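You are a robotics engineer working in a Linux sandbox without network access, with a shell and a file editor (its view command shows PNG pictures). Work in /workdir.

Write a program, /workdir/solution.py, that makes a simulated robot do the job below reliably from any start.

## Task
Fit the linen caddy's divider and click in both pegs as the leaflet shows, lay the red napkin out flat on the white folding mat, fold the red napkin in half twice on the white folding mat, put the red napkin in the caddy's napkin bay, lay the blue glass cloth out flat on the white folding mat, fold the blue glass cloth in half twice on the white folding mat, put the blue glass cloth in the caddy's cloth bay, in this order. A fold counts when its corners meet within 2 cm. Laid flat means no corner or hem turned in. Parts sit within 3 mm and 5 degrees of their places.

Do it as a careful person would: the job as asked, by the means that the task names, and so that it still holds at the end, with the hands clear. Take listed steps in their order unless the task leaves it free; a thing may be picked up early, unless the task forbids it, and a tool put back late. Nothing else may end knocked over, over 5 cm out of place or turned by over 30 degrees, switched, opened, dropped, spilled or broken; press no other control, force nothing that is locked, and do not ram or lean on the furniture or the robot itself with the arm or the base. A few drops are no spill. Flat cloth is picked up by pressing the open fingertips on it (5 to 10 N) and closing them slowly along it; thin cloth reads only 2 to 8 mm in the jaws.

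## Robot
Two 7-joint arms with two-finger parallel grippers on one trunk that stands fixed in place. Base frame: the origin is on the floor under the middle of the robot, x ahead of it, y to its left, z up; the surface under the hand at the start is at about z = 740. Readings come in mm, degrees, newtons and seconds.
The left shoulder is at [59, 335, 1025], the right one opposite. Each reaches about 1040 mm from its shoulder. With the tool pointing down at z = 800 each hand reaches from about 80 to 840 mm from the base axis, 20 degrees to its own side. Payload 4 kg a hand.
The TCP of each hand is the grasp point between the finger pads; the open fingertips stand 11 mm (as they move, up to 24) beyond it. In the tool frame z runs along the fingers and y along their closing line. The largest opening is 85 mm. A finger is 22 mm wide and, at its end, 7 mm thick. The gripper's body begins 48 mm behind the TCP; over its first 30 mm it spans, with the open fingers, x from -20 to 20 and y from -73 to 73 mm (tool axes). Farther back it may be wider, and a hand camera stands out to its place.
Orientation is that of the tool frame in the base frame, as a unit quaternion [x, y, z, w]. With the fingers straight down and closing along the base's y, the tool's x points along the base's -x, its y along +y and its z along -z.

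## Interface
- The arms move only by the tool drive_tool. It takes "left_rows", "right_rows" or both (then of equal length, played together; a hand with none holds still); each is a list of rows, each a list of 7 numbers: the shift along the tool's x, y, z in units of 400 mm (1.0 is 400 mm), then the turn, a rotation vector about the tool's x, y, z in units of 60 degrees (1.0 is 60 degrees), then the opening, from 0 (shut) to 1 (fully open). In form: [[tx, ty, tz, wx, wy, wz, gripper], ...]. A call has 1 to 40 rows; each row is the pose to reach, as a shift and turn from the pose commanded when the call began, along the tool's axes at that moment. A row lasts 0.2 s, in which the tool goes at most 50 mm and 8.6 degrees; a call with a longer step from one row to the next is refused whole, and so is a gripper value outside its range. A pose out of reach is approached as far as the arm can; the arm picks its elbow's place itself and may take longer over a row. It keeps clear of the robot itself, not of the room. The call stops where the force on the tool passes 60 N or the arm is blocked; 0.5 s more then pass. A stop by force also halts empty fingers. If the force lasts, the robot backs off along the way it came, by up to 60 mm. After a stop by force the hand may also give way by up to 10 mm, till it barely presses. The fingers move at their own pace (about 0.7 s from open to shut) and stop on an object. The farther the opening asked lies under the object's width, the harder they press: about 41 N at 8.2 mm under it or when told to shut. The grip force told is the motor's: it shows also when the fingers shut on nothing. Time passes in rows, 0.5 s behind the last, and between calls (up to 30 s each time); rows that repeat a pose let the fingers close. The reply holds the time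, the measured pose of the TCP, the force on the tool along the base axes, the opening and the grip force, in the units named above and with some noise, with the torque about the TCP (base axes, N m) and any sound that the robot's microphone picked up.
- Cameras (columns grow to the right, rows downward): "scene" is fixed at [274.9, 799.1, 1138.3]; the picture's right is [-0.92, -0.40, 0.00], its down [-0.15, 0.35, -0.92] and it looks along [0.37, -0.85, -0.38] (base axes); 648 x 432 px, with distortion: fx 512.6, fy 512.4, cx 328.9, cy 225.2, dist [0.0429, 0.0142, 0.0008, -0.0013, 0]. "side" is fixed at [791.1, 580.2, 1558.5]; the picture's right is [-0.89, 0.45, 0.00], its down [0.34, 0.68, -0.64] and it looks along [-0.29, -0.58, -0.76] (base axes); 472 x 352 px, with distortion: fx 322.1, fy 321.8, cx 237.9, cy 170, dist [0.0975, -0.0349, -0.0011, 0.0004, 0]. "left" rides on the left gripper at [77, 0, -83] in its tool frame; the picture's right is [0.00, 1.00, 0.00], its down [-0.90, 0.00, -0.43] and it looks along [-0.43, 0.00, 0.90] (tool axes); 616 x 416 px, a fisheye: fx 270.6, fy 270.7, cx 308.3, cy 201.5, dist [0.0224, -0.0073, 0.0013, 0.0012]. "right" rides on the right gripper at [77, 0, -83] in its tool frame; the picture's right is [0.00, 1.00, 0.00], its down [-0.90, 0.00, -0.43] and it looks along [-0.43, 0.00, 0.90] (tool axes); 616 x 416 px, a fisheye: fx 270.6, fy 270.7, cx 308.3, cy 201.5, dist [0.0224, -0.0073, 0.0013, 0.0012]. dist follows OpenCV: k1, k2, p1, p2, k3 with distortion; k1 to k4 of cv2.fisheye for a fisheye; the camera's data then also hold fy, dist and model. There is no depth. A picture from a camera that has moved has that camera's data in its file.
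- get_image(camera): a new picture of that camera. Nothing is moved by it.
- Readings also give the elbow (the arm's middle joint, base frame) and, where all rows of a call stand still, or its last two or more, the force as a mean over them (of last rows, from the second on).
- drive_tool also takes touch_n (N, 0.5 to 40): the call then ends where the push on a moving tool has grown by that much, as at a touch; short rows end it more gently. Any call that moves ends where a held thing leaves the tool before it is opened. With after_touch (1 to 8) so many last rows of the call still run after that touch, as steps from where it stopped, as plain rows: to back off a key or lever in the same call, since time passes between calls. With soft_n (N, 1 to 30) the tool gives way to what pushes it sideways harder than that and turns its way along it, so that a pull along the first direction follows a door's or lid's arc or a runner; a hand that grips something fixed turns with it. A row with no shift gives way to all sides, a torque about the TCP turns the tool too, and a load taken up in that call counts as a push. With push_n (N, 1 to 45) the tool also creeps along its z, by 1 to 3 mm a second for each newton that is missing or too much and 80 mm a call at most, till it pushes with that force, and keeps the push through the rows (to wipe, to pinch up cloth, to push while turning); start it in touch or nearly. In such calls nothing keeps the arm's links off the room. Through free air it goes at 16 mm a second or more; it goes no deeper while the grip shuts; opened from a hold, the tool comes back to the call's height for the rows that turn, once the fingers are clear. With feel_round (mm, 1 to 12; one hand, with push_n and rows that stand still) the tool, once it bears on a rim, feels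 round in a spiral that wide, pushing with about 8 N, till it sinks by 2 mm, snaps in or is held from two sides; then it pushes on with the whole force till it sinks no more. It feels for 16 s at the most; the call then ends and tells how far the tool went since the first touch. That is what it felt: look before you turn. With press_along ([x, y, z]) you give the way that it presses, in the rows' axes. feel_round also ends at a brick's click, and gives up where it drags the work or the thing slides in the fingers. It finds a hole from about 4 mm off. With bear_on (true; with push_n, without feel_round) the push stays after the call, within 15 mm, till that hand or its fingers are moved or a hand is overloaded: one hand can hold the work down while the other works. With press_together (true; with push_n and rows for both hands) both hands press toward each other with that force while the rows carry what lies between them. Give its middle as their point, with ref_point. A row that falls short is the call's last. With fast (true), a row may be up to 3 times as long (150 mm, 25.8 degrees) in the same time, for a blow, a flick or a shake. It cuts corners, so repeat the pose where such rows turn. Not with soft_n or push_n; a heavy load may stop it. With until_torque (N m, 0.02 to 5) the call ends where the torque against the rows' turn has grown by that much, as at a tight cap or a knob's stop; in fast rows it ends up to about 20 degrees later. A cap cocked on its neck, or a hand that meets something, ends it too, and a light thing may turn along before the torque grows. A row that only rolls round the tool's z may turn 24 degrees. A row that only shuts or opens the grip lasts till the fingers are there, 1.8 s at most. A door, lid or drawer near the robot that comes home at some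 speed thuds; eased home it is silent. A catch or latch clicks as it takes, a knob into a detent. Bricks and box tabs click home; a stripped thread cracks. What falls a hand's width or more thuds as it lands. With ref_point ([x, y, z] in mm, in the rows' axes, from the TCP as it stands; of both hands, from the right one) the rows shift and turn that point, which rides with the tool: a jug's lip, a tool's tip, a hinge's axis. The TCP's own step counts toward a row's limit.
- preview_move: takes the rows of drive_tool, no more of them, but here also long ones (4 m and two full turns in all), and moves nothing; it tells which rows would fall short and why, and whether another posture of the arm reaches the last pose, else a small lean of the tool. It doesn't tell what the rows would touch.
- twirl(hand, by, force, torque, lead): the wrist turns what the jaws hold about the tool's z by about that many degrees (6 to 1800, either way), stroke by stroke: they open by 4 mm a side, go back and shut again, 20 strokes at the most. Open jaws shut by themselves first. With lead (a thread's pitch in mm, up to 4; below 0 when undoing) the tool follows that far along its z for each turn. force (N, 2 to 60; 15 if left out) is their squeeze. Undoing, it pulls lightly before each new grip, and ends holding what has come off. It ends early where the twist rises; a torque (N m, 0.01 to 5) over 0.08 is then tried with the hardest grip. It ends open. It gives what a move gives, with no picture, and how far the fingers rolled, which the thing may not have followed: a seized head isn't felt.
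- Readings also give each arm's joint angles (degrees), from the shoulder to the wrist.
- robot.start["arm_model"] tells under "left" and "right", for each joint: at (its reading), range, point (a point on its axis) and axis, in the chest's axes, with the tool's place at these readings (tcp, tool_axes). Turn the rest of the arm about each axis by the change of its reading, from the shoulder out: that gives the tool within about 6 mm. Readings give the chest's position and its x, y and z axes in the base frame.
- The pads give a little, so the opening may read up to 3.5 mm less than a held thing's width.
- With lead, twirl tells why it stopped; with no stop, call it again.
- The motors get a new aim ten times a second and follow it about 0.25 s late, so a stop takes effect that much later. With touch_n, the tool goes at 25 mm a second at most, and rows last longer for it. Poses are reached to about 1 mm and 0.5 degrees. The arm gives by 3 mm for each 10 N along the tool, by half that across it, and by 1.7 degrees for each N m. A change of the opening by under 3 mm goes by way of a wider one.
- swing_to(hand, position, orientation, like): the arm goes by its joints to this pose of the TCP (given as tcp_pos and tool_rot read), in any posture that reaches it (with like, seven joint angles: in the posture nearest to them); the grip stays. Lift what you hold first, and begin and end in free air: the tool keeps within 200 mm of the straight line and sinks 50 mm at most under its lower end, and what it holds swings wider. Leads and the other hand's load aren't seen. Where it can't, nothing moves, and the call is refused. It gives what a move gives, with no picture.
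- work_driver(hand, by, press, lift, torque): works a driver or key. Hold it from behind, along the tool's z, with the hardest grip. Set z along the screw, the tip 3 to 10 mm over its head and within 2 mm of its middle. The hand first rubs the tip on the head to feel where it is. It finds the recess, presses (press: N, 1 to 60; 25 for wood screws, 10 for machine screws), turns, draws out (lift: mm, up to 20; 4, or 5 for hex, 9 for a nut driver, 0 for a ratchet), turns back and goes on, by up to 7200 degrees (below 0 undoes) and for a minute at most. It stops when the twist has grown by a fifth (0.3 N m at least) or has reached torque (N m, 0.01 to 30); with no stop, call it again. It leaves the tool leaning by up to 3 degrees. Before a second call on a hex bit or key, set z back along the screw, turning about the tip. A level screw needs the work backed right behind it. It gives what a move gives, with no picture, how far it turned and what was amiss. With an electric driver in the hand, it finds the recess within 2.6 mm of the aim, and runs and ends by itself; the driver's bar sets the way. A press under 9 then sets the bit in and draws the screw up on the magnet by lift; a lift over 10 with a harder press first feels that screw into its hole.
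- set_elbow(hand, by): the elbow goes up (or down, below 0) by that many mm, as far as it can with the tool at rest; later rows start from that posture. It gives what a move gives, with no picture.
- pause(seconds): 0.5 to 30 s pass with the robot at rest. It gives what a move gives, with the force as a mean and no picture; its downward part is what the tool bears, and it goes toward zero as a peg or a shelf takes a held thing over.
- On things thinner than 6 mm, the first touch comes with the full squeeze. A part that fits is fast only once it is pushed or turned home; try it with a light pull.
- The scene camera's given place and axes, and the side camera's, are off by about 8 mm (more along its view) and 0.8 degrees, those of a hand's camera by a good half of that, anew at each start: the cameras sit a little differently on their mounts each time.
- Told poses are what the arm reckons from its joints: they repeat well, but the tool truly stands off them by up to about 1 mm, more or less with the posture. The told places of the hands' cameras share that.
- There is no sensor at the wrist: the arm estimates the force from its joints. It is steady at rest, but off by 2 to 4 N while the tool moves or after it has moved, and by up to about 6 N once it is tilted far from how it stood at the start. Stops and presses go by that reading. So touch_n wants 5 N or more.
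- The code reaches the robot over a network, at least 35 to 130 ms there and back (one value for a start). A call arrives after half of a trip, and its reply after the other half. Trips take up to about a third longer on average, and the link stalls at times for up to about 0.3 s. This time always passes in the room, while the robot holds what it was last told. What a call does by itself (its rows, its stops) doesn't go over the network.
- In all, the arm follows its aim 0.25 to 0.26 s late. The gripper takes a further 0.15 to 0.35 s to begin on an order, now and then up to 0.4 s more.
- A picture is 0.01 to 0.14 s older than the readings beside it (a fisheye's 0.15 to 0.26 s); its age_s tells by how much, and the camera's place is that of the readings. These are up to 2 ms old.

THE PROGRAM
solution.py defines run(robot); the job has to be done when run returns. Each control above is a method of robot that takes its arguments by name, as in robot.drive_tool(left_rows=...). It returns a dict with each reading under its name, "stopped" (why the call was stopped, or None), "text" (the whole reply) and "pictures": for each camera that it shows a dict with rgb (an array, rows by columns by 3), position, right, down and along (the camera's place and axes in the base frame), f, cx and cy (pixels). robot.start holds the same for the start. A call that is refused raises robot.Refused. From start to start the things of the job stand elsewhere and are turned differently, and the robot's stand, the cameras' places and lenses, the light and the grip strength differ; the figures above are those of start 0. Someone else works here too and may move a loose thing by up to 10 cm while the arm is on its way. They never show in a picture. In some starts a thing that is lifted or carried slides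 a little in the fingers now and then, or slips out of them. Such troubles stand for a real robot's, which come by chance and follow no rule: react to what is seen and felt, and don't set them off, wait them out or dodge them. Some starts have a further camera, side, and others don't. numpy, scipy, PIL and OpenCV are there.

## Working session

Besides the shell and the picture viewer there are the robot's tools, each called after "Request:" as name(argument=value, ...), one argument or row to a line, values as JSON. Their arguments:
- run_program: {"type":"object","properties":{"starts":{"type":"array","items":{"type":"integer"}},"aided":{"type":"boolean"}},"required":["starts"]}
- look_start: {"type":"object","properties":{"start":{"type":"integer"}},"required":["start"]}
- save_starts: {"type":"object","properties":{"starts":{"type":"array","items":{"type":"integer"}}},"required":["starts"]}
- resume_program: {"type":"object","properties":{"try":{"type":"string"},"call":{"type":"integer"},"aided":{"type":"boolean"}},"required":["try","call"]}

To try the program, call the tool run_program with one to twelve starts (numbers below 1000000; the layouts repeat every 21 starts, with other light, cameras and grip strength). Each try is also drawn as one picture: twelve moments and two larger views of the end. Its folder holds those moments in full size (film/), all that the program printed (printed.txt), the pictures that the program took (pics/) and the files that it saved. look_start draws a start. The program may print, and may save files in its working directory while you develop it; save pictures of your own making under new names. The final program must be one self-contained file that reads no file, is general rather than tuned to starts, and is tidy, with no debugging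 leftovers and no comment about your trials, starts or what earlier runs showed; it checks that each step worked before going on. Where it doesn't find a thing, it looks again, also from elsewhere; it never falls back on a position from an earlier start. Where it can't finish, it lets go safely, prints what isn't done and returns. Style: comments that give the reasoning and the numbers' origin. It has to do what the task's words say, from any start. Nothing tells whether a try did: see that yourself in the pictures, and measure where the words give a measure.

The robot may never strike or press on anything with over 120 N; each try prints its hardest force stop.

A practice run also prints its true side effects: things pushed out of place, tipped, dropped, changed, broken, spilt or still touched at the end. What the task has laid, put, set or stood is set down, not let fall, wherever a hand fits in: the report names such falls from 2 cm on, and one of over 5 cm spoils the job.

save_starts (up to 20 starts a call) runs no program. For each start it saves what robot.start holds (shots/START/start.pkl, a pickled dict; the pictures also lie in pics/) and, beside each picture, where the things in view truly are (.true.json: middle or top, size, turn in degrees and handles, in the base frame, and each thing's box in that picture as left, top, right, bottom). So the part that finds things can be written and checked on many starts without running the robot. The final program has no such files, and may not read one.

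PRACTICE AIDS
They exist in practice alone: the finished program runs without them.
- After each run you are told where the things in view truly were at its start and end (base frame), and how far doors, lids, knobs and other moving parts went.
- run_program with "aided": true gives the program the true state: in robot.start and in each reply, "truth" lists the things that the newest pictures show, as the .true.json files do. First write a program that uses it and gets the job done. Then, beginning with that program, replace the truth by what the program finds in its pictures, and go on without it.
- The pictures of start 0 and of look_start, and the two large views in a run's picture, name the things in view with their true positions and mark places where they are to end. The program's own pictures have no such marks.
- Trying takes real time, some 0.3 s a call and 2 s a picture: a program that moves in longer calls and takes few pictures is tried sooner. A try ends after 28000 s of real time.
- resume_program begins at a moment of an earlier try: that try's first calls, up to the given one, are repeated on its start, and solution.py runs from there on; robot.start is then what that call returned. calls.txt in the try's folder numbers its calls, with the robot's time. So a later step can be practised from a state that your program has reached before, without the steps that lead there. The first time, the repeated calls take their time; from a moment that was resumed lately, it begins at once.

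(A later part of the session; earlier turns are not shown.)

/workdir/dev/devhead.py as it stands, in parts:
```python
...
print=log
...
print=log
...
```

```bash
cd /workdir; for s in 2122 2219 2068; do echo "=== $s"; cut -c1-170 runs/070_start$s/log.txt | grep -v -e '^mount' -e elbow | head -70; done
```

```text
=== 2122
empty {'left': 0.0, 'right': 0.0}
mat [ 398.3 -136.1  742.     0.1    0.    90. ] 0.72
sockets 0.57 [338.8 263.3 780. ] [538.2 263.6 780. ] 1
T survey 29.4
sockets 0.65 [338.4 263.6 780. ] [538.3 264.  780. ] 1
   caddy seen [438.5 153.1] 0.1 true [437.0, 165.0] 0.0 []
divider [ 625.6 -135.   779.    90.2    0.     0. ] 0.75 2760
divider [ 623.9 -135.5  779.    90.5    0.     0. ] 0.84 6555
   TRUTH found divider ([625.0, -135.0, 779.0], -90.0, 0) caddy None
divider right lean 15 pitch 0
hover [ 625.5 -135.5  779.    89.9    0.     0. ] 0.92
sockets 0.65 [338.7 262.2 780. ] [536.8 262.7 780. ] 1
slot shift [-0.5 -1.4  0. ]
divider down to [0.2 0.3 0.6] [-0.32, -0.1, 0.05]
pressed -0.2
sockets 0.61 [338.6 263.4 780. ] [538.  263.9 780. ] 1
   caddy seen [438.6 152.9] 0.1 true [438.0, 166.0] 0.0 []
seated? [2.7 0.  0.  0.6 0.  0. ] 0.2
divider [260.9 154.8 767.2  91.9   3.2  -8.1] 0.59 155443
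SHORT [('left hand out of reach, approached as far as the arm can', 'row 10 (row 10: joint 4 at its end (1 is at the shoulder); short by 9.0 mm and 3.0 degrees)')] {'l': 
travel: a pose is out of reach
swing refused it found no way there; nothing moved
Fitting the divider: the left arm finds no way.
sockets 0.56 [338.2 263.7 780. ] [537.4 264.2 780. ] 1
   caddy seen [438.1 153.3] 0.2 true [438.0, 166.0] 0.0 []
SHORT [('left hand out of reach, approached as far as the arm can', "row 5 (row 5: the arm would meet the robot's body; short by 11.0 mm and 7.0 degrees)")] {'l': [111, 9
travel: a pose is out of reach
divider [415.2 315.8 757.2  -1.9  -4.3  35.3] 0.67 379315
divider close [411.9 319.7 760.9   0.1  -0.5  26.7] 0.23
divider [262.3 154.3 769.8  90.7   0.7  -7.8] 0.59 152014
SHORT [('left hand out of reach, approached as far as the arm can', 'row 10 (row 10: joint 4 at its end (1 is at the shoulder); short by 7.0 mm and 2.0 degrees)')] {'l': 
travel: a pose is out of reach
swing refused it found no way there; nothing moved
Fitting the divider: the left arm finds no way.
sockets 0.56 [338.3 263.3 780. ] [537.4 263.8 780. ] 1
   caddy seen [438.2 152.8] 0.2 true [438.0, 166.0] 0.0 []
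travel: an arm is wound up
travel: an arm is wound up
divider [340.1 242.1 769.7  -0.    3.6  -0.5] 0.48 383453
divider close [338.8 238.3 772.4  -0.2   0.8  -6.1] 0.35
   TRUTH found divider ([438.0, 153.0, 769.0], -90.0, 0) caddy ([438.0, 166.0], 0.0)
divider right lean 15 pitch 0
hover [337.8 238.3 772.4   2.6   0.8  -6.1] 0.14
Fitting the divider: the divider is not where it was.
sockets 0.62 [338.4 263.4 780. ] [537.7 264.2 780. ] 1
   caddy seen [438.5 153.1] 0.2 true [438.0, 166.0] 0.0 []
divider [258.8 133.5 768.1  88.5  -6.2  48. ] 0.46 215989
SHORT [('left hand out of reach, approached as far as the arm can', 'row 13 (row 13: joint 4 at its end (1 is at the shoulder); short by 3.0 mm and 4.0 degrees)')] {'l': 
travel: a pose is out of reach
swing refused it found no way there; nothing moved
Fitting the divider: the left arm finds no way.
sockets 0.58 [338.4 263.5 780. ] [537.6 264.2 780. ] 1
   caddy seen [438.4 153.1] 0.2 true [438.0, 166.0] 0.0 []
SHORT [('left hand out of reach, approached as far as the arm can', "row 19 (row 19: the arm would meet the robot's body; short by 9.0 mm and 5.0 degrees)")] {'l': [85, 8
travel: a pose is out of reach
SHORT [('left hand out of reach, approached as far as the arm can', "row 5 (row 5: the arm would meet the robot's body; short by 9.0 mm and 9.0 degrees)")] {'l': [-22, -1
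Traceback (most recent call last):
  File "solution.py", line 2520, in run
    fit_divider(bench); print('T divider',bench.bot.state['time_s'])
    ~~~~~~~~~~~^^^^^^^
  File "solution.py", line 1604, in fit_divider
    pose = seek_divider(bench, bench.on_mat(230, 0) if around is None else around)
  File "solution.py", line 1470, in seek_divider
    pose = find_divider(from_two_sides(bench, nearer_hand(target), target, 280, 60), target, 200, ANY_LIE)
                        ~~~~~~~~~~~~~~^^^^^^^^^^^^^^^^^^^^^^^^^^^^^^^^^^^^^^^^^^^^^
  File "solution.py", line 1447, in from_two_sides
    return [bench.eyes.view(hand, point, height, yaws=way + side * np.array([35, 20, 50, 80]), back=back) for side in (1, -1)]
            ~~~~~~~~~~~~~~~^^^^^^^^^^^^^^^^^^^^^^^^^^^^^^^^^^^^^^^^^^^^^^^^^^^^^^^^^^^^^^^^^^^^^^^^^^^^^^
  File "solution.py", line 652, in view
    self.bot.travel({hand: self.bot.viewing(hand, target, height, yaws, back)}, rest=2)
=== 2219
empty {'left': 0.0, 'right': 0.0}
mat [546.9 -35.8 742.    0.1   0.   90. ] 0.72
sockets 0.5 [487.1 363.6 780. ] [687.5 363.4 780. ] 2
T survey 31.1
sockets 0.58 [487.1 362.8 780. ] [687.4 362.9 780. ] 1
   caddy seen [587.3 252.1] 0.0 true [587.0, 266.0] 0.0 []
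divider [783.5  13.5 779.   82.6   0.    0. ] 0.73 3864
divider [784.9  15.4 779.   82.2   0.    0. ] 0.91 6762
   TRUTH found divider ([784.0, 15.0, 779.0], -98.0, 0) caddy ([587.0, 266.0], 0.0)
divider right lean 40 pitch 0
hover [782.4  15.4 779.   82.    0.    0. ] 0.93
sockets 0.6 [485.  363.1 780. ] [685.9 364.2 780. ] 1
slot shift [-1.3  0.8  0. ]
divider down to [0.3 0.8 0.6] [-0.15, -0.56, -0.42]
pressed -0.5
sockets 0.56 [487.5 362.3 780. ] [687.9 362.4 780. ] 1
   caddy seen [587.8 251.6] 0.0 true [587.0, 266.0] 0.0 []
seated? [ 2.   0.   0.  -0.2  0.   0. ] 0.23
   TRUTH done divider ([587.0, 252.0, 769.0], -90.0, 0) caddy ([587.0, 266.0], 0.0)
T divider 95.1
  peg blue [([808.0, -179.0, 754.0, 0.0, 0.0], np.float64(0.57)), ([817.0, -178.0, 754.0, 0.0, 180.0], np.float64(0.37)), ([821.0, -178.0, 750.0, 173.0, 82.0], np.float64
  peg blue [([1093.0, 179.0, 754.0, 0.0, 0.0], np.float64(0.18)), ([1086.0, 177.0, 754.0, 0.0, 180.0], np.float64(0.18)), ([1095.0, 180.0, 750.0, 3.0, 82.0], np.float64(0
  peg blue [([672.0, 203.0, 758.0, 0.0, 0.0], np.float64(0.2)), ([680.0, 195.0, 758.0, 0.0, 180.0], np.float64(0.25)), ([676.0, 199.0, 754.0, 86.0, 82.0], np.float64(0.3)
  peg blue [([1095.0, 311.0, 754.0, 0.0, 0.0], np.float64(0.09)), ([1077.0, 287.0, 754.0, 0.0, 180.0], np.float64(0.07)), ([1096.0, 313.0, 750.0, 207.0, 82.0], np.float64
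  peg blue [([808.0, -178.0, 754.0, 0.0, 0.0], np.float64(0.98)), ([813.0, -177.0, 754.0, 0.0, 180.0], np.float64(0.62)), ([815.0, -177.0, 750.0, 160.0, 82.0], np.float64
PEG blue [ 808.3 -177.9  754.     0.     0.     0. ]
   TRUTH found blue ([809.0, -179.0, 754.0], 153.0, 0) caddy None
  direct left room 5 lean 40 to 40
  hover [-0.6 -2.3  0.   0.   0.   0. ] 1.0
  socket shift [-2.7  6.5 -0. ]
sockets 0.58 [487.3 362.5 780. ] [687.6 362.5 780. ] 1
   caddy seen [587.4 251.8] -0.0 true [587.0, 266.0] 0.0 []
   TRUTH above blue ([689.0, 363.0, 802.0], 126.0, 10) caddy ([587.0, 266.0], 0.0)
peg [-2.2  1.1 -0.3] snap stopped in row 3 (left hand): it sank and bears again, or is held from two sides; the commanded pose is now the measured one
pressed 0.3
   TRUTH done blue ([688.0, 364.0, 786.0], 125.0, 0) caddy ([588.0, 266.0], 0.0)
T blue 155.6
  peg red [([647.0, -79.0, 756.0, 0.0, 0.0], np.float64(0.78)), ([651.0, -88.0, 756.0, 0.0, 180.0], np.float64(0.38)), ([650.0, -85.0, 752.0, 303.0, 82.0], np.float64(0.4
  peg red [([988.0, 197.0, 754.0, 0.0, 0.0], np.float64(0.17)), ([978.0, 195.0, 754.0, 0.0, 180.0], np.float64(0.18)), ([992.0, 199.0, 750.0, 166.0, 82.0], np.float64(0.2
  peg red [([489.0, 288.0, 758.0, 0.0, 0.0], np.float64(0.24)), ([490.0, 308.0, 758.0, 0.0, 180.0], np.float64(0.21)), ([493.0, 301.0, 754.0, 256.0, 82.0], np.float64(0.3
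  peg red [([987.0, 257.0, 754.0, 0.0, 0.0], np.float64(0.08)), ([971.0, 234.0, 754.0, 0.0, 180.0], np.float64(0.07)), ([989.0, 259.0, 750.0, 207.0, 82.0], np.float64(0.0
  peg red [([647.0, -78.0, 756.0, 0.0, 0.0], np.float64(0.96)), ([652.0, -76.0, 756.0, 0.0, 180.0], np.float64(0.67)), ([653.0, -73.0, 752.0, 237.0, 82.0], np.float64(0.4
PEG red [647.2 -77.6 756.    0.    0.    0. ]
   TRUTH found red ([648.0, -79.0, 756.0], -107.0, 0) caddy None
  direct left room 5 lean 5 to 5
  hover [-0.5 -1.7  0.   0.   0.   0. ] 0.96
  socket shift [-0.4  0.6 -0. ]
   TRUTH above red ([487.0, 362.0, 800.0], -77.0, 2) caddy ([588.0, 266.0], 0.0)
peg [-0.4  1.4  0.6] snap stopped in row 3 (left hand): it sank and bears again, or is held from two sides; the commanded pose is now the measured one
pressed 0.0
   TRUTH done red ([487.0, 364.0, 786.0], -77.0, 0) caddy ([587.0, 266.0], 0.0)
T red 201.0
sockets 0.62 [493.4 362.9 792. ] [681.6 362.4 792. ] 3
   caddy seen [587.2 252. ] -0.1 true [587.0, 266.0] 0.0 ['blue', 'red']
ALLDONE cpu 25
=== 2068
empty {'left': 0.0, 'right': 0.0}
mat [597.1 -85.7 742.   -0.1   0.   90. ] 0.59
sockets 0.35 [538.  313.5 780. ] [737.2 312.8 780. ] 2
T survey 31.7
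sockets 0.5 [537.8 313.6 780. ] [737.4 313.5 780. ] 1
   caddy seen [637.6 202.9] -0.0 true [637.0, 215.0] 0.0 []
divider [ 820.3 -143.1  779.    91.7    0.     0. ] 0.75 3979
divider [ 820.6 -144.3  779.    91.7    0.     0. ] 0.94 3772
   TRUTH found divider ([820.0, -143.0, 779.0], -88.0, 0) caddy None
divider right lean 25 pitch 10
hover [ 821.4 -144.3  779.    92.     0.     0. ] 0.99
sockets 0.64 [540.5 313.  780. ] [740.1 312.2 780. ] 1
slot shift [ 2.3 -1.   0. ]
divider down to [ 0.5 -1.1 31.6] [0.1, 0.05, -0.22]
divider felt to [-0.5 -5.5 14. ] stopped in row 3 (right hand): it sank and bears again, or is held from two sides; the commanded pose is now the measured one
sockets 0.64 [540.2 313.  780. ] [739.5 312.7 780. ] 1
slot shift [-0.2 -0.4  0. ]
divider down to [-0.6  0.1 28.2] [-0.08, 0.08, -0.21]
divider felt to [-1.2  0.3 -0.8] stopped in row 3 (right hand): it sank and bears again, or is held from two sides; the commanded pose is now the measured one
pressed -5.9
divider [501.4 290.6 761.4   2.5  -1.5  -3.3] 0.58 145509
divider close [503.  289.1 768.    1.3  -0.4  -4.4] 0.27
divider [501.4 291.1 761.7   2.4  -0.6  -2.9] 0.58 141631
divider close [504.9 289.2 770.4   1.5   0.5  -4.6] 0.25
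divider [631.2  99.4 764.   -1.   -1.3  15.7] 0.62 73011
divider close [620.6 103.  764.5  -0.5  -3.4   7.7] 0.56
   TRUTH found divider ([638.0, 203.0, 769.0], -90.0, 0) caddy ([638.0, 216.0], 0.0)
divider left lean 0 pitch 0
hover [623.5 103.  764.5   0.2  -3.4   7.7] 0.05
Fitting the divider: the divider is not where it was.
sockets 0.52 [537.8 313.9 780. ] [737.9 314.1 780. ] 1
   caddy seen [637.9 203.3] 0.1 true [638.0, 216.0] 0.0 []
divider [552.1 286.4 768.9  -1.5  -2.    6.2] 0.44 149885
divider close [555.6 290.9 768.1   0.1  -0.4  -4.7] 0.43
   TRUTH found divider ([638.0, 203.0, 769.0], -90.0, 0) caddy ([638.0, 216.0], 0.0)
divider right lean 30 pitch 0
hover [545.8 290.9 768.1   1.1  -0.4  -4.7] 0.46
Fitting the divider: the fingers missed the divider.
sockets 0.53 [538. 314. 780.] [737.7 314.3 780. ] 1
   caddy seen [638.  203.5] 0.1 true [638.0, 216.0] 0.0 []
divider [657.4 278.8 759.9   0.2   0.  137.6] 0.56 139904
divider close [659.  279.2 761.5   0.3   1.3 138.4] 0.44
   TRUTH found divider ([638.0, 203.0, 769.0], -90.0, 0) caddy ([638.0, 216.0], 0.0)
lying: giver right room 4 tilt 48
   share [0]
Fitting the divider: the fingers could not get round the divider.
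sockets 0.53 [537.9 314.  780. ] [737.7 314.2 780. ] 1
   caddy seen [637.9 203.4] 0.1 true [638.0, 216.0] 0.0 []
divider [654.2 164.  760.3  88.7  13.2 139.7] 0.52 102018
divider close [648.5 169.  763.1  85.7  12.2 127.3] 0.48
   TRUTH found divider ([638.0, 203.0, 769.0], -90.0, 0) caddy ([638.0, 216.0], 0.0)
lying: giver left room -75 tilt 37
   share [4]
Fitting the divider: the fingers could not get round the divider.
sockets 0.51 [537.9 313.6 780. ] [737.7 313.9 780. ] 1
   caddy seen [637.9 203. ] 0.1 true [638.0, 216.0] 0.0 []
divider [654.  160.5 758.7  89.    8.9 138.5] 0.55 103187
divider close [648.9 166.8 761.4  86.3  10.3 126.2] 0.47
   TRUTH found divider ([638.0, 203.0, 769.0], -90.0, 0) caddy ([638.0, 216.0], 0.0)
lying: giver left room -63 tilt 47
   share [4]
Fitting the divider: the fingers could not get round the divider.
sockets 0.52 [538.  313.8 780. ] [737.6 314.  780. ] 1
   caddy seen [637.9 203.2] 0.1 true [638.0, 216.0] 0.0 []
divider [776.8 365.5 758.1  -0.5  -0.5  36.5] 0.7 114756
divider close [779.7 368.9 762.1  -0.3  -0.6  25.1] 0.38
   TRUTH found divider ([638.0, 203.0, 769.0], -90.0, 0) caddy ([638.0, 216.0], 0.0)
lying: giver left room -20 tilt 67
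   share [6]
Fitting the divider: the fingers could not get round the divider.
```

```bash
cd /workdir; cat dev/devhead.py
```

```text
# ---- dev helpers
import time, os, sys, json, pickle
np.set_printoptions(precision=1, suppress=True, linewidth=200)
def show(b,h,tag=''):
    s=b.state; print(tag,h,'t',s['time_s'],'p',s[h+'_tcp_pos'],'F',s[h+'_contact_force'],'o',s[h+'_opening'],'gf',s[h+'_grasp_force'],'q',np.round(s[h+'_joint angles']).astype(int).tolist(), ('STOP '+s['stopped'][:90]) if s['stopped'] else '')
def truth(b,name):
    for t in b.state.get('truth',[]):
        if t['name']==name: return t
def T(b,N,tag=''):
    t=truth(b,N); print(tag,'t=%.1f'%b.state['time_s'],t and (np.array(t['own_corners']).astype(int).tolist(),t['lies_open'],t['top_z']))
def loadpic(f):
    c={k:(np.array(v) if isinstance(v,list) else v) for k,v in json.load(open(f.replace('.png','.json'))).items()}
    c['rgb']=cv2.imread(f)[...,::-1].copy(); return c
def ortho(c,x0,x1,y0,y1,z,res=1.0):
    xs=np.arange(x1,x0,-res); ys=np.arange(y1,y0,-res); X,Y=np.meshgrid(xs,ys,indexing='ij')
    uv=project(c,np.stack([X,Y,np.full_like(X,z)],-1)).astype(np.float32)
    return cv2.remap(c['rgb'],uv[...,0],uv[...,1],cv2.INTER_CUBIC)
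_logf=None
def log(*a):
    global _logf
    if _logf is None: _logf=open('log.txt','w')
    _logf.write(' '.join(str(x) for x in a)+'\n'); _logf.flush()
_print=print
print=log
def tool_of(c):
    F=camera_axes(c); M=np.array([[0,1,0],[-.9,0,-.43],[-.43,0,.9]]).T; M/=np.linalg.norm(M,axis=0); R=F@np.linalg.inv(M); return c['position']-R@[77,0,-83],R
def loadhand(f,err=None,g=85):
    c=loadpic(f); p,R=tool_of(c)
    if err is not None: c=remounted(c,err)
    c['free']=free_pixels(c,p,R,g); return c
_mounts={}
def tool_at(c,s,h):
    if (s,h) not in _mounts:
        st=pickle.load(open('/workdir/shots/%d/start.pkl'%s,'rb')); c0=st['pictures'][h]; R=Rotation.from_quat(st[h+'_tool_rot']).as_matrix()
        _mounts[s,h]=(R.T@(np.array(c0['position'])-st[h+'_tcp_pos']),R.T@camera_axes(c0),st[h+'_opening'])
    t,M,g=_mounts[s,h]; R=Rotation.from_matrix(camera_axes(c)@np.linalg.inv(M)).as_matrix(); return c['position']-R@t,R,g
def probe(bench,what,tag=''):
    b=bench.bot
    if 'truth' not in b.state: return
    n={'red':'red marker peg','blue':'blue marker peg','divider':'caddy divider'}[what]
    b.picture('scene'); t=truth(b,n); c=truth(b,'linen caddy')
    print('   TRUTH',tag,what,t and (t['centre'],t['yaw'],t['tilt']),'caddy',c and (c['centre'][:2],c['yaw']))
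def log(*a,end='\n'):
    global _logf
    if _logf is None: _logf=open('log.txt','w')
    _logf.write(' '.join(str(x) for x in a)+end); _logf.flush()
print=log
_NAMES={'red':'red napkin','blue':'blue glass cloth'}
_n=[0]; _last={}
def cloth_truth(bench):
    t=truth(bench.bot,_NAMES[bench.colour]) if 'truth' in bench.bot.state else None
    return t
def spreads(c):
    d=lambda i,j:int(np.linalg.norm(c[i]-c[j]))
    return [d(0,1),d(1,2),d(2,3),d(3,0),d(0,2),d(1,3)]
def cloth_probe(bench,tag):
    t=cloth_truth(bench)
    if t:
        c=np.array(t['own_corners']); print('  TRUTH',tag,'t=%.0f'%bench.bot.state['time_s'],(c-at(bench.mat,742)).astype(int).tolist(),'open',t['lies_open'],'top',int(t['top_z'])-742,'d',spreads(c))
def sketch(bench,colour,cam,outline,target):
    _n[0]+=1; bench.colour=colour
    v=TopView(cam,target,260,744,1.0); im=np.ascontiguousarray(v.rgb[::-1,::-1,::-1])
    px=lambda p:(int(round(519-(p[1]-v.origin[1]))),int(round(519-(p[0]-v.origin[0]))))
    t=cloth_truth(bench)
    if outline is not None:
        for p in outline.rim[::3]: cv2.circle(im,px(p),0,(0,255,0),-1)
    if t:
        for k,p in enumerate(t['own_corners']): cv2.circle(im,px(p),4,(0,255,255),1); cv2.putText(im,'%d:%d'%(k,p[2]-742),(px(p)[0]+5,px(p)[1]),0,0.5,(0,0,0),1)
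    cv2.putText(im,'%d t%.0f %s'%(_n[0],bench.bot.state['time_s'],t and t['lies_open']),(5,25),0,0.8,(255,0,255),2)
    _last.update(im=im,px=px,name='look%02d.jpg'%_n[0]); cv2.imwrite(_last['name'],im)
    pickle.dump(dict(colour=colour,rim=outline and outline.rim,truth=t,mat=bench.mat,cam={k:x for k,x in cam.items() if k not in ('red','blue','white','grey','light')},tint=bench.eyes.tint[cam['hand']],target=target),open('look%02d.pkl'%_n[0],'wb'))
    print('LOOK',_n[0],colour,outline and 'area %.2f box %s whole %s'%(outline.area/CLOTH_SIDES[colour].prod(),length(outline.box-np.roll(outline.box,1,0))[:2],outline.whole)); cloth_probe(bench,'')
def mark(bench,tag,grips,odds):
    t=cloth_truth(bench); near=[]
    for g in grips:
        cv2.arrowedLine(_last['im'],_last['px'](g.edge-g.outside*g.inward),_last['px'](g.edge+(g.width-g.outside)*g.inward),(255,0,255),2)
        if t: d=length((np.array(t['own_corners'])-g.edge)[:,:2]); o=np.array(t['own_corners'])[d.argmin()]-g.edge; near.append(('c%d'%d.argmin(),int(o@g.inward),int(o@np.cross(UP,g.inward)),'z%d'%(o[2]+g.edge[2]-742)))
    cv2.putText(_last['im'],tag,(5,510),0,0.7,(255,0,255),2); cv2.imwrite(_last['name'],_last['im'])
    print(' MOVE',tag,np.round(odds,2).tolist(),near)
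def checkpoint(bench,tag):
    api=bench.bot.api; ov=bench.overview; al=bench.eyes.album; st=bench.bot.state
    bench.bot.api=None; bench.overview=[]; bench.eyes.album={h:[None]*8 for h in HANDS}; bench.bot.state={k:v for k,v in st.items() if k!='pictures'}
    d={k:v for k,v in bench.__dict__.items() if k not in ('bot','eyes','caddy')}
    pickle.dump(dict(empty=bench.bot.empty,bench=d,caddy=bench.caddy.__dict__,error=bench.eyes.error,tint=bench.eyes.tint,arm_model=st['arm_model']),open('bench.pkl','wb'))
    bench.bot.api=api; bench.overview=ov; bench.eyes.album=al; bench.bot.state=st
    print('CHECKPOINT',tag,'t',st['time_s'],'real %.0f'%(time.time()-_t0),'cpu %.0f'%time.process_time())
_t0=time.time()
def restored(robot,folder):
    d=pickle.load(open('/workdir/runs/%s/bench.pkl'%folder,'rb')); robot.start.setdefault('arm_model',d['arm_model']); robot.start.setdefault('pictures',{})
    bench=Bench(robot); bench.__dict__.update(d['bench']); bench.caddy=Caddy.__new__(Caddy); bench.caddy.__dict__.update(d['caddy'])
    bench.bot.empty=d.get('empty',bench.bot.empty); bench.eyes.error,bench.eyes.tint=d['error'],d['tint']; bench.eyes.album={h:[None]*8 for h in HANDS}
    return bench
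def own(bench): return np.array(cloth_truth(bench)['own_corners'])
def joints(bench,tag=''): print('   q',tag,{h[0]:np.round(bench.bot.state[h+'_joint angles']).astype(int).tolist() for h in HANDS})
def in_jaws(bench,hands):
    t=cloth_truth(bench); out=''
    if t:
        for h in hands:
            d=(np.array(t['own_corners'])-bench.bot.tips(h))@bench.bot.axes(h); o=np.argsort(length(d))
            for k in [o[0]]+[j for j in o[1:] if length(d[j])<45]: out+=' %s:c%d%s'%(h[0],k,(d[k]*[1,1,-1]).round().astype(int).tolist())
    return out
def START():
    import re
    m=re.search(r'start(\d+)',os.getcwd()); return int(m.group(1)) if m else -1
P=dict(short=2,drag_x=-30,until=260,tipW=32,wider=9,press=12,stow='spine',spineW=46,iron=1.5,ironF=8,beyond=True,first=(50,38,2.2),second=[(50,42,4)],level1=8,level2=12,fsmooth=True)
def defects(bench,corners,gaps):
    t=cloth_truth(bench)
    if t is None or corners is None: return
    out=''
    for k,c in enumerate(np.array(t['own_corners'])):
        j=length((corners-c)[:,:2]).argmin(); u=unit(corners.mean(0)-corners[j]); d=c-corners[j]; m=corners[j]-bench.mat
        out+=' c%d%s%s(in %.0f side %.0f z %.0f gap %.0f)'%(k,'NF'[int(m[0]>0)],'RL'[int(m[1]>0)],d@u,d@np.cross(UP,u),c[2]-742,gaps[j])
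    print('  DEFECTS',out,'d',spreads(np.array(t['own_corners']))[:4],'open',t['lies_open'])
def jaw_pictures(bench,hands,tag):
    if 'truth' not in bench.bot.state: return
    for h in hands:
        cam=bench.eyes.look(h); _n.append(0); b=bench.bot
        d=(own(bench)-b.tips(h))@b.axes(h)*[1,1,-1]
        pickle.dump(dict(cam={k:x for k,x in cam.items() if k not in ('red','blue','white','grey','light')},tint=bench.eyes.tint[h],colour=bench.colour,d=d,o=b.opening(h),tag=tag),open('jaw%02d.pkl'%len(_n),'wb'))
def close_up(bench,point,tag):
    if 'truth' not in bench.bot.state: return
    h='left' if point[1]>bench.mat[1] else 'right'
    try:
        bench.alone(h); cam=bench.eyes.view(h,point,190)
    except Setback: return
    pickle.dump(dict(cam={k:x for k,x in cam.items() if k not in ('red','blue','white','grey','light')},tint=bench.eyes.tint[h],colour=bench.colour,corners=own(bench),point=point),open('close_%s.pkl'%tag,'wb'))
ROUNDS=14
MASKS=[]
def report(bench,tag,outline):
    t=cloth_truth(bench); c,g=outline.corners(); out='%s t=%.0f sides %s'%(tag,bench.bot.state['time_s'],length(c-np.roll(c,1,0)).round().astype(int).tolist())
    if t:
        T=np.array(t['own_corners']); D=length((T[:,None]-T)[...,:2]); Z=(T[:,2]-742).astype(int).tolist()
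        if tag=='ONCE':
            pr=min(([(0,1),(3,2)],[(0,3),(1,2)]),key=lambda pr:sum(D[p] for p in pr)); out+=' ERR %s'%[(p,(T[p[1]]-T[p[0]]).round().astype(int).tolist()) for p in pr]
        else: out+=' SPREAD xy %.0f 3d %.0f %s'%(D.max(),length(T[:,None]-T).max(),(T-T.mean(0))[:,:2].round().astype(int).tolist())
        out+=' z %s top %d'%(Z,t['top_z']-742)
    if tag=='STOWED': L=bench.caddy.local(outline.rim)-bench.caddy.local(bench.caddy.bay(bench.colour)); out+=' in bay %s %s'%(L.min(0)[:2].round(),L.max(0)[:2].round())
    print(out); checkpoint(bench,tag)
P.update(short=2,first=(20,40,2.2),second=[(20,41,3.6),(22,42,3.6)],level1=5,level2=9,stow='hem',stowW=42,stowalong=22,stowdrop=4.5)
_L={}
def layers(bench,grips,way):
    """note which corners a fold moves"""
    t=cloth_truth(bench)
    if not t: return
    c=own(bench); order=np.argsort(c@way)
    if t['lies_open']>0.7:
        _L.clear(); _L['first']=way; _L['pairs']={}
        for h,g in grips.items():
            top=min(order[:2],key=lambda k:length(c[k]-g.edge)); side=np.cross(UP,way); side=side*np.sign(side@(c[top]-c.mean(0)))
            _L['pairs'][h]=(top,max(order[2:],key=lambda k:c[k]@side),side)
    elif 'pairs' in _L:
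        _L['second']=way; a,b=sorted(_L['pairs'].values(),key=lambda p:-p[2]@way); _L['stack']=[a[1],a[0],b[0],b[1]]
def report(bench,tag,outline):
    t=cloth_truth(bench); c,g=outline.corners(); out='%s t=%.0f sides %s'%(tag,bench.bot.state['time_s'],length(c-np.roll(c,1,0)).round().astype(int).tolist())
    if t and 'pairs' in _L:
        T=np.array(t['own_corners']); D=length((T[:,None]-T)[...,:2]); Z=(T[:,2]-742).astype(int)
        if tag=='ONCE':
            for h,(a,b,side) in sorted(_L['pairs'].items()): d=T[a]-T[b]; out+=' %s(ahead %.0f in %.0f z %d/%d)'%(h[0],d@_L['first'],-d@side,Z[a],Z[b])
        elif 'stack' in _L:
            S=_L['stack']; out+=' SPREAD xy %.0f 3d %.0f'%(D.max(),length(T[:,None]-T).max())
            ax=np.array([_L['second'],_L['first']]) if tag=='TWICE' else np.eye(3)[:2]
            out+=' L2-4 %s z %s'%(((T[S[1:]]-T[S[0]])@ax.T).round().astype(int).tolist(),Z[S].tolist())
        out+=' top %d'%(t['top_z']-742)
    if tag=='STOWED': L=bench.caddy.local(outline.rim)-bench.caddy.local(bench.caddy.bay(bench.colour)); out+=' in bay %s %s'%(L.min(0)[:2].round(),L.max(0)[:2].round())
    print(out); checkpoint(bench,tag)
def cs(bench, tag):
    if not cloth_truth(bench): return
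    T = own(bench) - at(bench.mat, 742); print(' ', tag, 't%.0f' % bench.bot.state['time_s'], T.round().astype(int).tolist(), 'top', int(cloth_truth(bench)['top_z'] - 742), 'd', spreads(T), 'open', cloth_truth(bench)['lies_open'])
def snap(bench, tag, cams=('scene', 'side')):
    for c in cams:
        try: cv2.imwrite('snap%02d_%s_%s.png' % (len(_n), tag, c), bench.bot.picture(c)['rgb'][..., ::-1])
        except Exception as e: pass
    _n.append(0)
def own_or_none(bench): return own(bench) if cloth_truth(bench) else None
def moved(bench, before, shifts):
    if before is not None: print('   nudged', [s[:2].round().astype(int).tolist() for s in shifts], '->', (own(bench) - before).round().astype(int).tolist())
def felt(bench, asked, heights):
    T = own_or_none(bench); out = ''
    for h, (point, inwards) in asked.items():
        out += ' | %s %.1f F%.0f' % (h[0], heights[h], bench.bot.force(h)[2])
        if T is not None and len(inwards): out += ' %s' % [int(min((point - c) @ n for n in inwards)) for c in T if length((c - point)[:2]) < 90]
    print('   felt', out)
P.update(nudgeF=5)
ROUNDS=30
P.update(first=(20,40,10,2.2),second=[(22,41,7,3.3),(18,42,8,3.6)],stand1=23,stand2=17,level1=6,level2=9,press=12,press2=15,trial=1,peels=1,closed=1,until=330)
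P.update(cap=500)
def caddy_probe(bench):
    c=truth(bench.bot,'linen caddy')
    if c:
        print('   caddy seen', (bench.caddy.middle+0*bench.caddy.y)[:2].round(1), '%.1f'%bearing(bench.caddy.x), 'true', c['centre'][:2], c['yaw'], bench.pegged)
DROPS=[]
def dev_drop(bench,hand,what):
    for d in DROPS:
        if d[0]==what:
            DROPS.remove(d); b=bench.bot; print('DEV DROP',d)
            b.move(hand,b.place(hand)+np.array(d[1],float), turn(UP,d[2])@b.axes(hand)); b.drive({hand:[(b.place(hand)+[k*8,0,k*3],b.axes(hand),40) for k in range(5)]}); b.pause(1)
            raise Setback('it slid from the fingers')
def own_or_none(bench): return own(bench) if getattr(bench,'colour',None) and cloth_truth(bench) else None
```

```bash
cd /workdir; for s in 2016 2042 2090 2117 2146 2170 2196 2240 2266; do echo "=== $s"; cut -c1-130 runs/070_start$s/log.txt | grep -v -e '^mount' -e elbow -e '^sockets' -e 'caddy seen' -e '^empty' -e '^mat' -e '^  peg' | sed -n 4,22p; done
```

```text
=== 2016
   TRUTH found divider ([737.0, -29.0, 779.0], -86.0, 0) caddy None
divider right lean 25 pitch 0
hover [737.2 -30.6 779.   93.9   0.    0. ] 0.96
slot shift [-0.3 -1.2  0. ]
divider down to [ 0.4  0.2 -0.1] [-0.51, 0.05, 0.0]
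pressed -0.8
seated? [6.8 0.  0.  3.1 0.  0. ] 0.19
divider [436.8 328.3 761.2   0.2   0.2 132.7] 0.55 179644
divider close [436.9 325.4 764.6  -0.2   0.4 122.6] 0.33
   TRUTH found divider ([538.0, 254.0, 769.0], -90.0, 0) caddy ([537.0, 266.0], 0.0)
lying: giver left room 3 tilt 33
   share [1]
Fitting the divider: the fingers could not get round the divider.
divider [357.7 255.7 773.8  91.6   2.8  46.1] 0.59 176730
divider close [355.8 254.6 786.5  90.    2.5  20.2] 0.57
   TRUTH found divider ([538.0, 254.0, 769.0], -90.0, 0) caddy ([537.0, 266.0], 0.0)
lying: giver left room -138 tilt 70
   share [1]
Fitting the divider: the fingers could not get round the divider.
=== 2042
   TRUTH found divider ([771.0, -146.0, 779.0], -90.0, 0) caddy None
divider right lean 35 pitch 0
hover [ 772.2 -146.5  779.    90.4    0.     0. ] 0.99
DEV DROP ('divider', [65.3548837716813, -197.88767985105704, 15], 17.557744605255287)
Fitting the divider: it slid from the fingers.
divider [528.6   5.2 756.8   1.4   1.8  10.6] 0.71 75726
divider close [523.5   3.9 743.   -0.1   4.2  -0.1] 0.38
   TRUTH found divider ([651.0, -93.0, 767.0], -73.0, 0) caddy ([587.0, 116.0], 0.0)
divider right lean 15 pitch 0
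hover [519.7   3.9 743.   -1.2   4.2  -0.1] 0.29
slot shift None
Fitting the divider: the caddy's sockets are not to be seen.
SETBACK the caddy's sockets are not to be seen
=== 2090
   TRUTH found divider ([825.0, -35.0, 779.0], -90.0, 0) caddy ([637.0, 266.0], 0.0)
divider right lean 30 pitch 12
hover [825.1 -35.1 779.   89.9   0.    0. ] 0.95
slot shift [-0.2  0.4  0. ]
divider down to [ 0.1 -0.6 -0.6] [-0.17, 0.05, 0.22]
pressed -0.8
seated? [4.3 0.  0.  3.4 0.  0. ] 0.24
divider [507.4 341.9 759.5   2.8  -0.6  -2.5] 0.55 145488
divider close [512.6 340.1 766.    0.9   0.2  -1.2] 0.33
   TRUTH found divider ([637.0, 253.0, 769.0], -90.0, 0) caddy ([637.0, 266.0], 0.0)
divider right lean 40 pitch 0
hover [506.8 340.1 766.    3.1   0.2  -1.2] 0.04
Fitting the divider: the divider is not where it was.
divider [705.1 422.4 767.1  -1.2  -0.8   8.8] 0.58 129525
divider close [693.8 431.  761.1  -0.2   0.    0.3] 0.53
   TRUTH found divider ([637.0, 253.0, 769.0], -90.0, 0) caddy ([637.0, 266.0], 0.0)
divider left lean 0 pitch 0
hover [695.9 431.  761.1  -6.7   0.    0.3] 0.2
Fitting the divider: the divider is not where it was.
=== 2117
   TRUTH found divider ([777.0, -136.0, 779.0], -93.0, 0) caddy ([587.0, 166.0], 0.0)
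divider right lean 30 pitch 0
hover [ 778.3 -137.6  779.    87.6    0.     0. ] 0.98
DEV DROP ('divider', [34.22541086256366, -118.59004106620927, 15], 2.2264554047313325)
Fitting the divider: it slid from the fingers.
divider [608.5 237.6 770.1  -0.5  -0.5   7.7] 0.51 87572
divider close [611.4 243.8 764.3  -0.2  -0.7  -5.6] 0.46
   TRUTH found divider ([619.0, 23.0, 796.0], -87.0, 19) caddy ([587.0, 166.0], 0.0)
divider left lean 0 pitch 12
hover [605.4 243.8 764.3   1.5  -0.7  -5.6] 0.39
travel: stopped in row 16 (left hand): the arm was blocked; the commanded pose is now the measured one
Fitting the divider: stopped in row 16 (left hand): the arm was blocked; the commanded pose is now the measured one.
travel: stopped in row 6 (left hand): the force on the tool passed its limit at 71 N (the readings are from after the stop); the c
SETBACK stopped in row 6 (left hand): the force on the tool passed its limit at 71 N (the readings are from after the stop); the c
=== 2146
   TRUTH found divider ([725.0, -135.0, 779.0], -90.0, 0) caddy ([537.0, 166.0], 0.0)
divider right lean 15 pitch 0
hover [ 726.  -132.6  779.    90.     0.     0. ] 0.97
slot shift [-0.6 -2.3  0. ]
divider down to [-0.4  0.1  0.3] [0.16, -0.1, 0.08]
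pressed 0.1
seated? [4.  0.  0.  4.3 0.  0. ] 0.2
divider [363.2 157.1 776.3  91.   -0.   -3.1] 0.51 162405
divider close [351.9 156.2 770.7  90.4  -0.1  -0.5] 0.54
   TRUTH found divider ([538.0, 152.0, 769.0], -90.0, 0) caddy ([537.0, 166.0], 0.0)
divider right lean 15 pitch 0
hover [349.1 156.2 770.7  90.1  -0.1  -0.5] 0.4
slot shift None
travel: stopped in row 9 (right hand): the arm was blocked; the commanded pose is now the measured one
Fitting the divider: stopped in row 9 (right hand): the arm was blocked; the commanded pose is now the measured one.
travel: it slid from the fingers
SETBACK it slid from the fingers
=== 2170
   TRUTH found divider ([675.0, -35.0, 779.0], -90.0, 0) caddy ([487.0, 266.0], 0.0)
divider right lean 15 pitch 0
hover [675.9 -33.3 779.   89.4   0.    0. ] 0.69
travel: it slid from the fingers
Fitting the divider: it slid from the fingers.
divider [728.5 408.3 762.4  -0.6  -0.6  39.8] 0.74 97334
divider close [730.7 417.6 763.   -0.9  -0.5  26.3] 0.35
   TRUTH found divider ([590.0, 95.0, 790.0], -90.0, 15) caddy ([487.0, 266.0], 0.0)
lying: giver left room -2 tilt 66
   share [3]
Fitting the divider: the fingers could not get round the divider.
divider [1028.2  504.   761.5   87.2   -0.2  132.7] 0.4 26212
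divider close [1036.4  513.2  768.1   87.7    0.8  143.4] 0.27
divider [690.7 412.7 759.8  -0.2   0.5  34.1] 0.78 118321
divider close [691.5 418.4 766.1  -0.8   0.2  24.9] 0.34
   TRUTH found divider ([590.0, 95.0, 790.0], -90.0, 15) caddy ([487.0, 266.0], 0.0)
lying: giver left room 27 tilt 67
   share [1]
Fitting the divider: the fingers could not get round the divider.
=== 2196
   TRUTH found divider ([625.0, -135.0, 779.0], -90.0, 0) caddy ([437.0, 166.0], 0.0)
divider right lean 15 pitch 0
hover [ 625.8 -134.8  779.    89.9    0.     0. ] 0.93
slot shift [ 2.2 -3.6  0. ]
divider down to [ 0.5 -2.3 18.4] [0.31, 0.09, 0.16]
divider felt to [-12.2  -0.5  15.3] None
slot shift [-11.7   0.5   0. ]
divider down to [-0.  -0.5 15.5] [0.09, 0.02, 0.18]
divider felt to [-8.8  1.1 14.1] None
slot shift [-7.4  1.2  0. ]
divider down to [ 0.1  0.2 14.2] [0.01, 0.13, 0.19]
divider felt to [-13.6  -1.2  12.8] None
pressed 14.7
divider [381.2 233.8 766.3 355.5   0.5 127.1] 0.47 126602
divider close [370.  237.3 759.4 355.1  -0.3 137.1] 0.36
   TRUTH found divider ([407.0, 155.0, 786.0], -95.0, 11) caddy ([408.0, 168.0], -5.0)
lying: giver left room 1 tilt 47
   share [25]
Fitting the divider: the fingers could not get round the divider.
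=== 2240
   TRUTH found divider ([784.0, 15.0, 779.0], -98.0, 0) caddy ([587.0, 266.0], 0.0)
divider right lean 40 pitch 0
hover [784.5  15.8 779.   82.    0.    0. ] 0.95
DEV DROP ('divider', [106.27685410787107, -17.247531300750552, 15], 13.219379914031514)
SHORT [('right hand out of reach, approached as far as the arm can', 'row 3 (row 3: joint 4 at its end (1 is at the shoulder); sho
Fitting the divider: a pose is out of reach.
divider [834.7 412.8 763.7   0.5   0.7  37.6] 0.81 79831
divider close [839.6 418.7 770.2   1.7   5.5  24.7] 0.49
   TRUTH found divider ([551.0, -35.0, 767.0], -81.0, 0) caddy ([587.0, 266.0], 0.0)
lying: giver left room -97 tilt 65
   share [12]
Fitting the divider: the fingers could not get round the divider.
divider [1025.3  425.4  762.6  180.1   -0.2  -12.9] 0.55 25109
divider close [1019.2  426.7  752.2  179.6   -0.3   -7.1] 0.54
   TRUTH found divider ([551.0, -35.0, 767.0], -81.0, 0) caddy ([587.0, 266.0], 0.0)
divider left lean 0 pitch 2
SHORT [('left hand out of reach, approached as far as the arm can', 'row 1 (row 1: joint 4 at its end (1 is at the shoulder); shor
travel: a pose is out of reach
swing refused it found no way there; nothing moved
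=== 2266
   TRUTH found divider ([675.0, -85.0, 779.0], -90.0, 0) caddy None
divider right lean 15 pitch 0
hover [674.6 -85.2 779.   89.8   0.    0. ] 0.88
slot shift [-0.4 -3.1  0. ]
divider down to [ 1.5 -2.9 17. ] [-0.07, -0.02, 0.05]
divider felt to [-8.8 -6.2 14.9] None
slot shift [-12.3  -4.4   0. ]
divider down to [ 0.3 -0.1 15.9] [-0.12, 0.12, 0.08]
divider felt to [-10.1  -0.7  14.3] None
slot shift [-12.5   1.1   0. ]
divider down to [ 0.1  0.2 15.3] [0.15, -0.12, 0.08]
divider felt to [ 8.3 -2.1 13.5] None
pressed 19.3
divider [287.5 220.3 767.5 259.8   8.9 100.9] 0.56 157024
SHORT [('left hand out of reach, approached as far as the arm can', 'row 11 (row 11: joint 4 at its end (1 is at the shoulder); sh
travel: a pose is out of reach
swing refused it found no way there; nothing moved
Fitting the divider: the left arm finds no way.
divider [411.2 302.7 756.  176.8  -4.8  -5.2] 0.46 348128
```

```bash
cd /workdir; ls runs/070_start2219/pics | head -60; python3 - <<'E'
import cv2,glob,numpy as np
fs=sorted(glob.glob('runs/070_start2219/pics/*left.png'))
print(fs)
E
```

```text
000_left.json
000_left.png
000_right.json
000_right.png
000_scene.json
000_scene.png
000_side.json
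000_side.png
008_left.json
008_left.png
009_right.json
009_right.png
012_left.json
012_left.png
013_right.json
013_right.png
015_left.json
015_left.png
016_right.json
016_right.png
020_left.json
020_left.png
024_right.json
024_right.png
025_scene.json
025_scene.png
027_right.json
027_right.png
032_right.json
032_right.png
045_left.json
045_left.png
048_left.json
048_left.png
049_scene.json
049_scene.png
053_right.json
053_right.png
056_right.json
056_right.png
057_scene.json
057_scene.png
061_left.json
061_left.png
066_left.json
066_left.png
068_left.json
068_left.png
072_scene.json
072_scene.png
079_scene.json
079_scene.png
083_right.json
083_right.png
085_right.json
085_right.png
086_scene.json
086_scene.png
089_left.json
089_left.png
['runs/070_start2219/pics/000_left.png', 'runs/070_start2219/pics/008_left.png', 'runs/070_start2219/pics/012_left.png', 'runs/070_start2219/pics/015_left.png', 'runs/070_start2219/pics/020_left.png', 'runs/070_start2219/pics/045_left.png', 'runs/070_start2219/pics/048_left.png', 'runs/070_start2219/pics/061_left.png', 'runs/070_start2219/pics/066_left.png', 'runs/070_start2219/pics/068_left.png', 'runs/070_start2219/pics/089_left.png', 'runs/070_start2219/pics/094_left.png', 'runs/070_start2219/pics/106_left.png']
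```

```bash
cd /workdir; grep -n "def fit_divider" -A75 src_v10/60_parts.py | cut -c1-190 | head -130
```

```text
85:def fit_divider(bench):
86-    bench.alone('left')
87-    bench.measure_caddy()
88-    bench.alone('right')
89-    pose = locate_divider(bench)
90-    along, behind = heading(pose[3]), heading(pose[3] - 90)
91-    bench.holder = [(pose[:3] - 17 * behind - 75 * along, pose[:3] - 17 * behind + 75 * along, 35, HOLDER_TOP),
92-                    (pose[:3] - 78 * along, pose[:3] + 78 * along, 12, HOLDER_TOP + 14)]
93-    insert_divider(bench, 'right', *take_divider(bench, pose))
94-
95-
96-# ---------------------------------------------------------------- pegs
97-
98-PEG_SEAT = CADDY_RIM + 17.5  # height of the middle of a seated peg's cap
99-
100-
101-def peg_grip(bench, pose, socket, obstacles):
102-    """The hand, its pose on the peg's cap, and its axes at the socket with the peg upright."""
103-    axis = pose_axes(pose)[:, 2]
104-    cap, floor = pose[:3] + 11.5 * axis, bench.floor(pose[:3])
105-    # The fingers close across the peg's axis, so a turn about the closing line stands it up.
106-    ways = [(yaw, 0) for yaw in range(0, 360, 15)] if pose[4] == 0 else [
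107-        (bearing(-axis), pose[4]), (bearing(axis), -pose[4])]
108-    options = []
109-    for hand, arm in bench.bot.arm.items():
110-        def merit(place, yaw, lean):
111-            aside = abs(wrap(yaw - bearing(arm.outward(place))))
112-            slack = min(arm.slack(place + rise * UP, tool(yaw, lean)) for rise in (0, 55))
113-            return min(slack, 20) - 0.03 * aside - 0.05 * abs(lean - 15) - 0.3 * max(0, -lean - 30, lean - 40)
114-
115-        ends = {}
116-        for (yaw, tilt), lean in itertools.product(ways, range(-45, 56, 5)):
117-            axes, last = tool(yaw, lean), lean - tilt
118-            if not -45 <= last <= 55:
119-                continue
120-            # The cap sits 10 mm up the pads, unless that would put a finger's corner into the table.
121-            tips = cap + 10.5 * axes[:, 2]
122-            place = at(tips, max(tips[2], floor + 2 + 11 * abs(axes[2, 0]))) - TIP * axes[:, 2]
123-            if last not in ends:
124-                ends[last] = max((merit(at(socket, PEG_SEAT) - 13 * tool(y, last)[:, 2], y, last), y) for y in range(0, 360, 20))
125-            score = merit(place, yaw, lean) + ends[last][0]
126-            options.append((score, hand, place, axes, tool(ends[last][1], last)))
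127-    options.sort(key=lambda option: -option[0])
128-    return max(options[:150], key=lambda o: o[0] + 3 * min(clearance(o[2], o[3], 38, obstacles), 6))[1:]
129-
130-
131-def locate_peg(bench, colour):
132-    """The peg's pose from close by, and the hand that looked."""
133-    centre = bench.on_mat(100, 50)
134-    pose = find_peg(bench.overview, colour, centre, 450, bench.caddy)
135-    searches = [('right', 200, -100), ('left', 250, 120), ('right', -50, -100), ('left', 30, 330)]
136-    while True:
137-        if pose is not None:
138-            hand = peg_grip(bench, pose, bench.caddy.socket(colour), [])[0]
139-            bench.alone(hand)
140-            way = bearing(bench.bot.arm[hand].outward(pose[:3]))
141-            pictures = [bench.eyes.view(hand, pose[:3], 190, yaws=way + side * np.array([35, 20, 50, 80]), back=70) for side in (1, -1)]
142-            pose = find_peg(pictures, colour, pose, 130, bench.caddy)
143-            if pose is not None:
144-                return pose
145-        if not searches:
146-            raise Setback('the %s peg is not to be seen' % colour)
147-        hand, x, y = searches.pop(0)
148-        bench.alone(hand)
149-        pose = find_peg([bench.eyes.view(hand, bench.on_mat(x, y), 300)], colour, bench.on_mat(x, y), 300, bench.caddy)
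150-
151-
152-def press_peg(bench, hand, cap):
153-    """Press a peg home and square with the shut fingertips. Returns the height of its top."""
154-    bot = bench.bot
155-    place, axes = bot.arm[hand].easy(at(cap, PEG_SEAT + 2.5), yaw_and_lean(bot.axes(hand))[0], TIP)
156-    # Of leaning fingertips only the lower edge touches.
157-    edge = TIP * axes[:, 2] - np.clip(axes[2, 0] / 0.1, -1, 1) * 11 * axes[:, 0]
158-    place = at(cap, PEG_SEAT + 2.5) - edge
159-    bot.go({hand: [(bot.place(hand) + 35 * UP, None, None), (place + 25 * UP, axes, 0), (place + 12 * UP, axes, 0)]}, rest=2)
160-    bot.move(hand, place - 8 * UP, step=4, touch_n=18)
```

```bash
cd /workdir; python3 - <<'E'
import cv2,glob,numpy as np
fs=['runs/070_start2219/pics/%s.png'%n for n in ('020_left','032_right','045_left','048_left')]
ims=[cv2.imread(f) for f in fs]
cv2.imwrite('view/a.png',np.vstack([np.hstack(ims[:2]),np.hstack(ims[2:])]))
E
for s in 2196 2266; do cut -c1-130 runs/070_start$s/log.txt | grep -v -e '^mount' -e elbow | sed -n 3,18p; done
```

```text
sockets 0.54 [337.7 266.1 780. ] [536.8 266.  780. ] 2
T survey 30.4
sockets 0.61 [336.9 266.8 780. ] [536.6 267.2 780. ] 1
   caddy seen [437.  156.3] 0.1 true [437.0, 166.0] 0.0 []
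divider [ 625.  -134.6  779.    90.     0.     0. ] 0.89 2254
divider [ 625.  -134.8  779.    90.     0.     0. ] 0.89 6509
   TRUTH found divider ([625.0, -135.0, 779.0], -90.0, 0) caddy ([437.0, 166.0], 0.0)
divider right lean 15 pitch 0
hover [ 625.8 -134.8  779.    89.9    0.     0. ] 0.93
sockets 0.67 [339.8 263.4 780. ] [538.7 263.4 780. ] 1
slot shift [ 2.2 -3.6  0. ]
divider down to [ 0.5 -2.3 18.4] [0.31, 0.09, 0.16]
divider felt to [-12.2  -0.5  15.3] None
sockets 0.67 [330.8 268.9 780. ] [529.9 263.9 780. ] 1
slot shift [-11.7   0.5   0. ]
sockets 0.61 [330.7 269.7 780. ] [529.5 264.3 780. ] 1
sockets 0.51 [386.7 315.3 780. ] [585.8 315.1 780. ] 1
T survey 29.5
sockets 0.6 [386.6 316.1 780. ] [585.6 316.6 780. ] 1
   caddy seen [486.4 205.6] 0.1 true [487.0, 216.0] 0.0 []
divider [672.9 -83.6 779.   90.1   0.    0. ] 0.84 3312
divider [671.8 -85.2 779.   90.5   0.    0. ] 0.82 3910
   TRUTH found divider ([675.0, -85.0, 779.0], -90.0, 0) caddy None
divider right lean 15 pitch 0
hover [674.6 -85.2 779.   89.8   0.    0. ] 0.88
sockets 0.59 [386.5 312.9 780. ] [584.8 313.5 780. ] 1
slot shift [-0.4 -3.1  0. ]
divider down to [ 1.5 -2.9 17. ] [-0.07, -0.02, 0.05]
divider felt to [-8.8 -6.2 14.9] None
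sockets 0.59 [379.4 314.9 780. ] [577.  306.9 780. ] 1
slot shift [-12.3  -4.4   0. ]
sockets 0.6 [379.1 315.6 780. ] [577.4 307.6 780. ] 1
```

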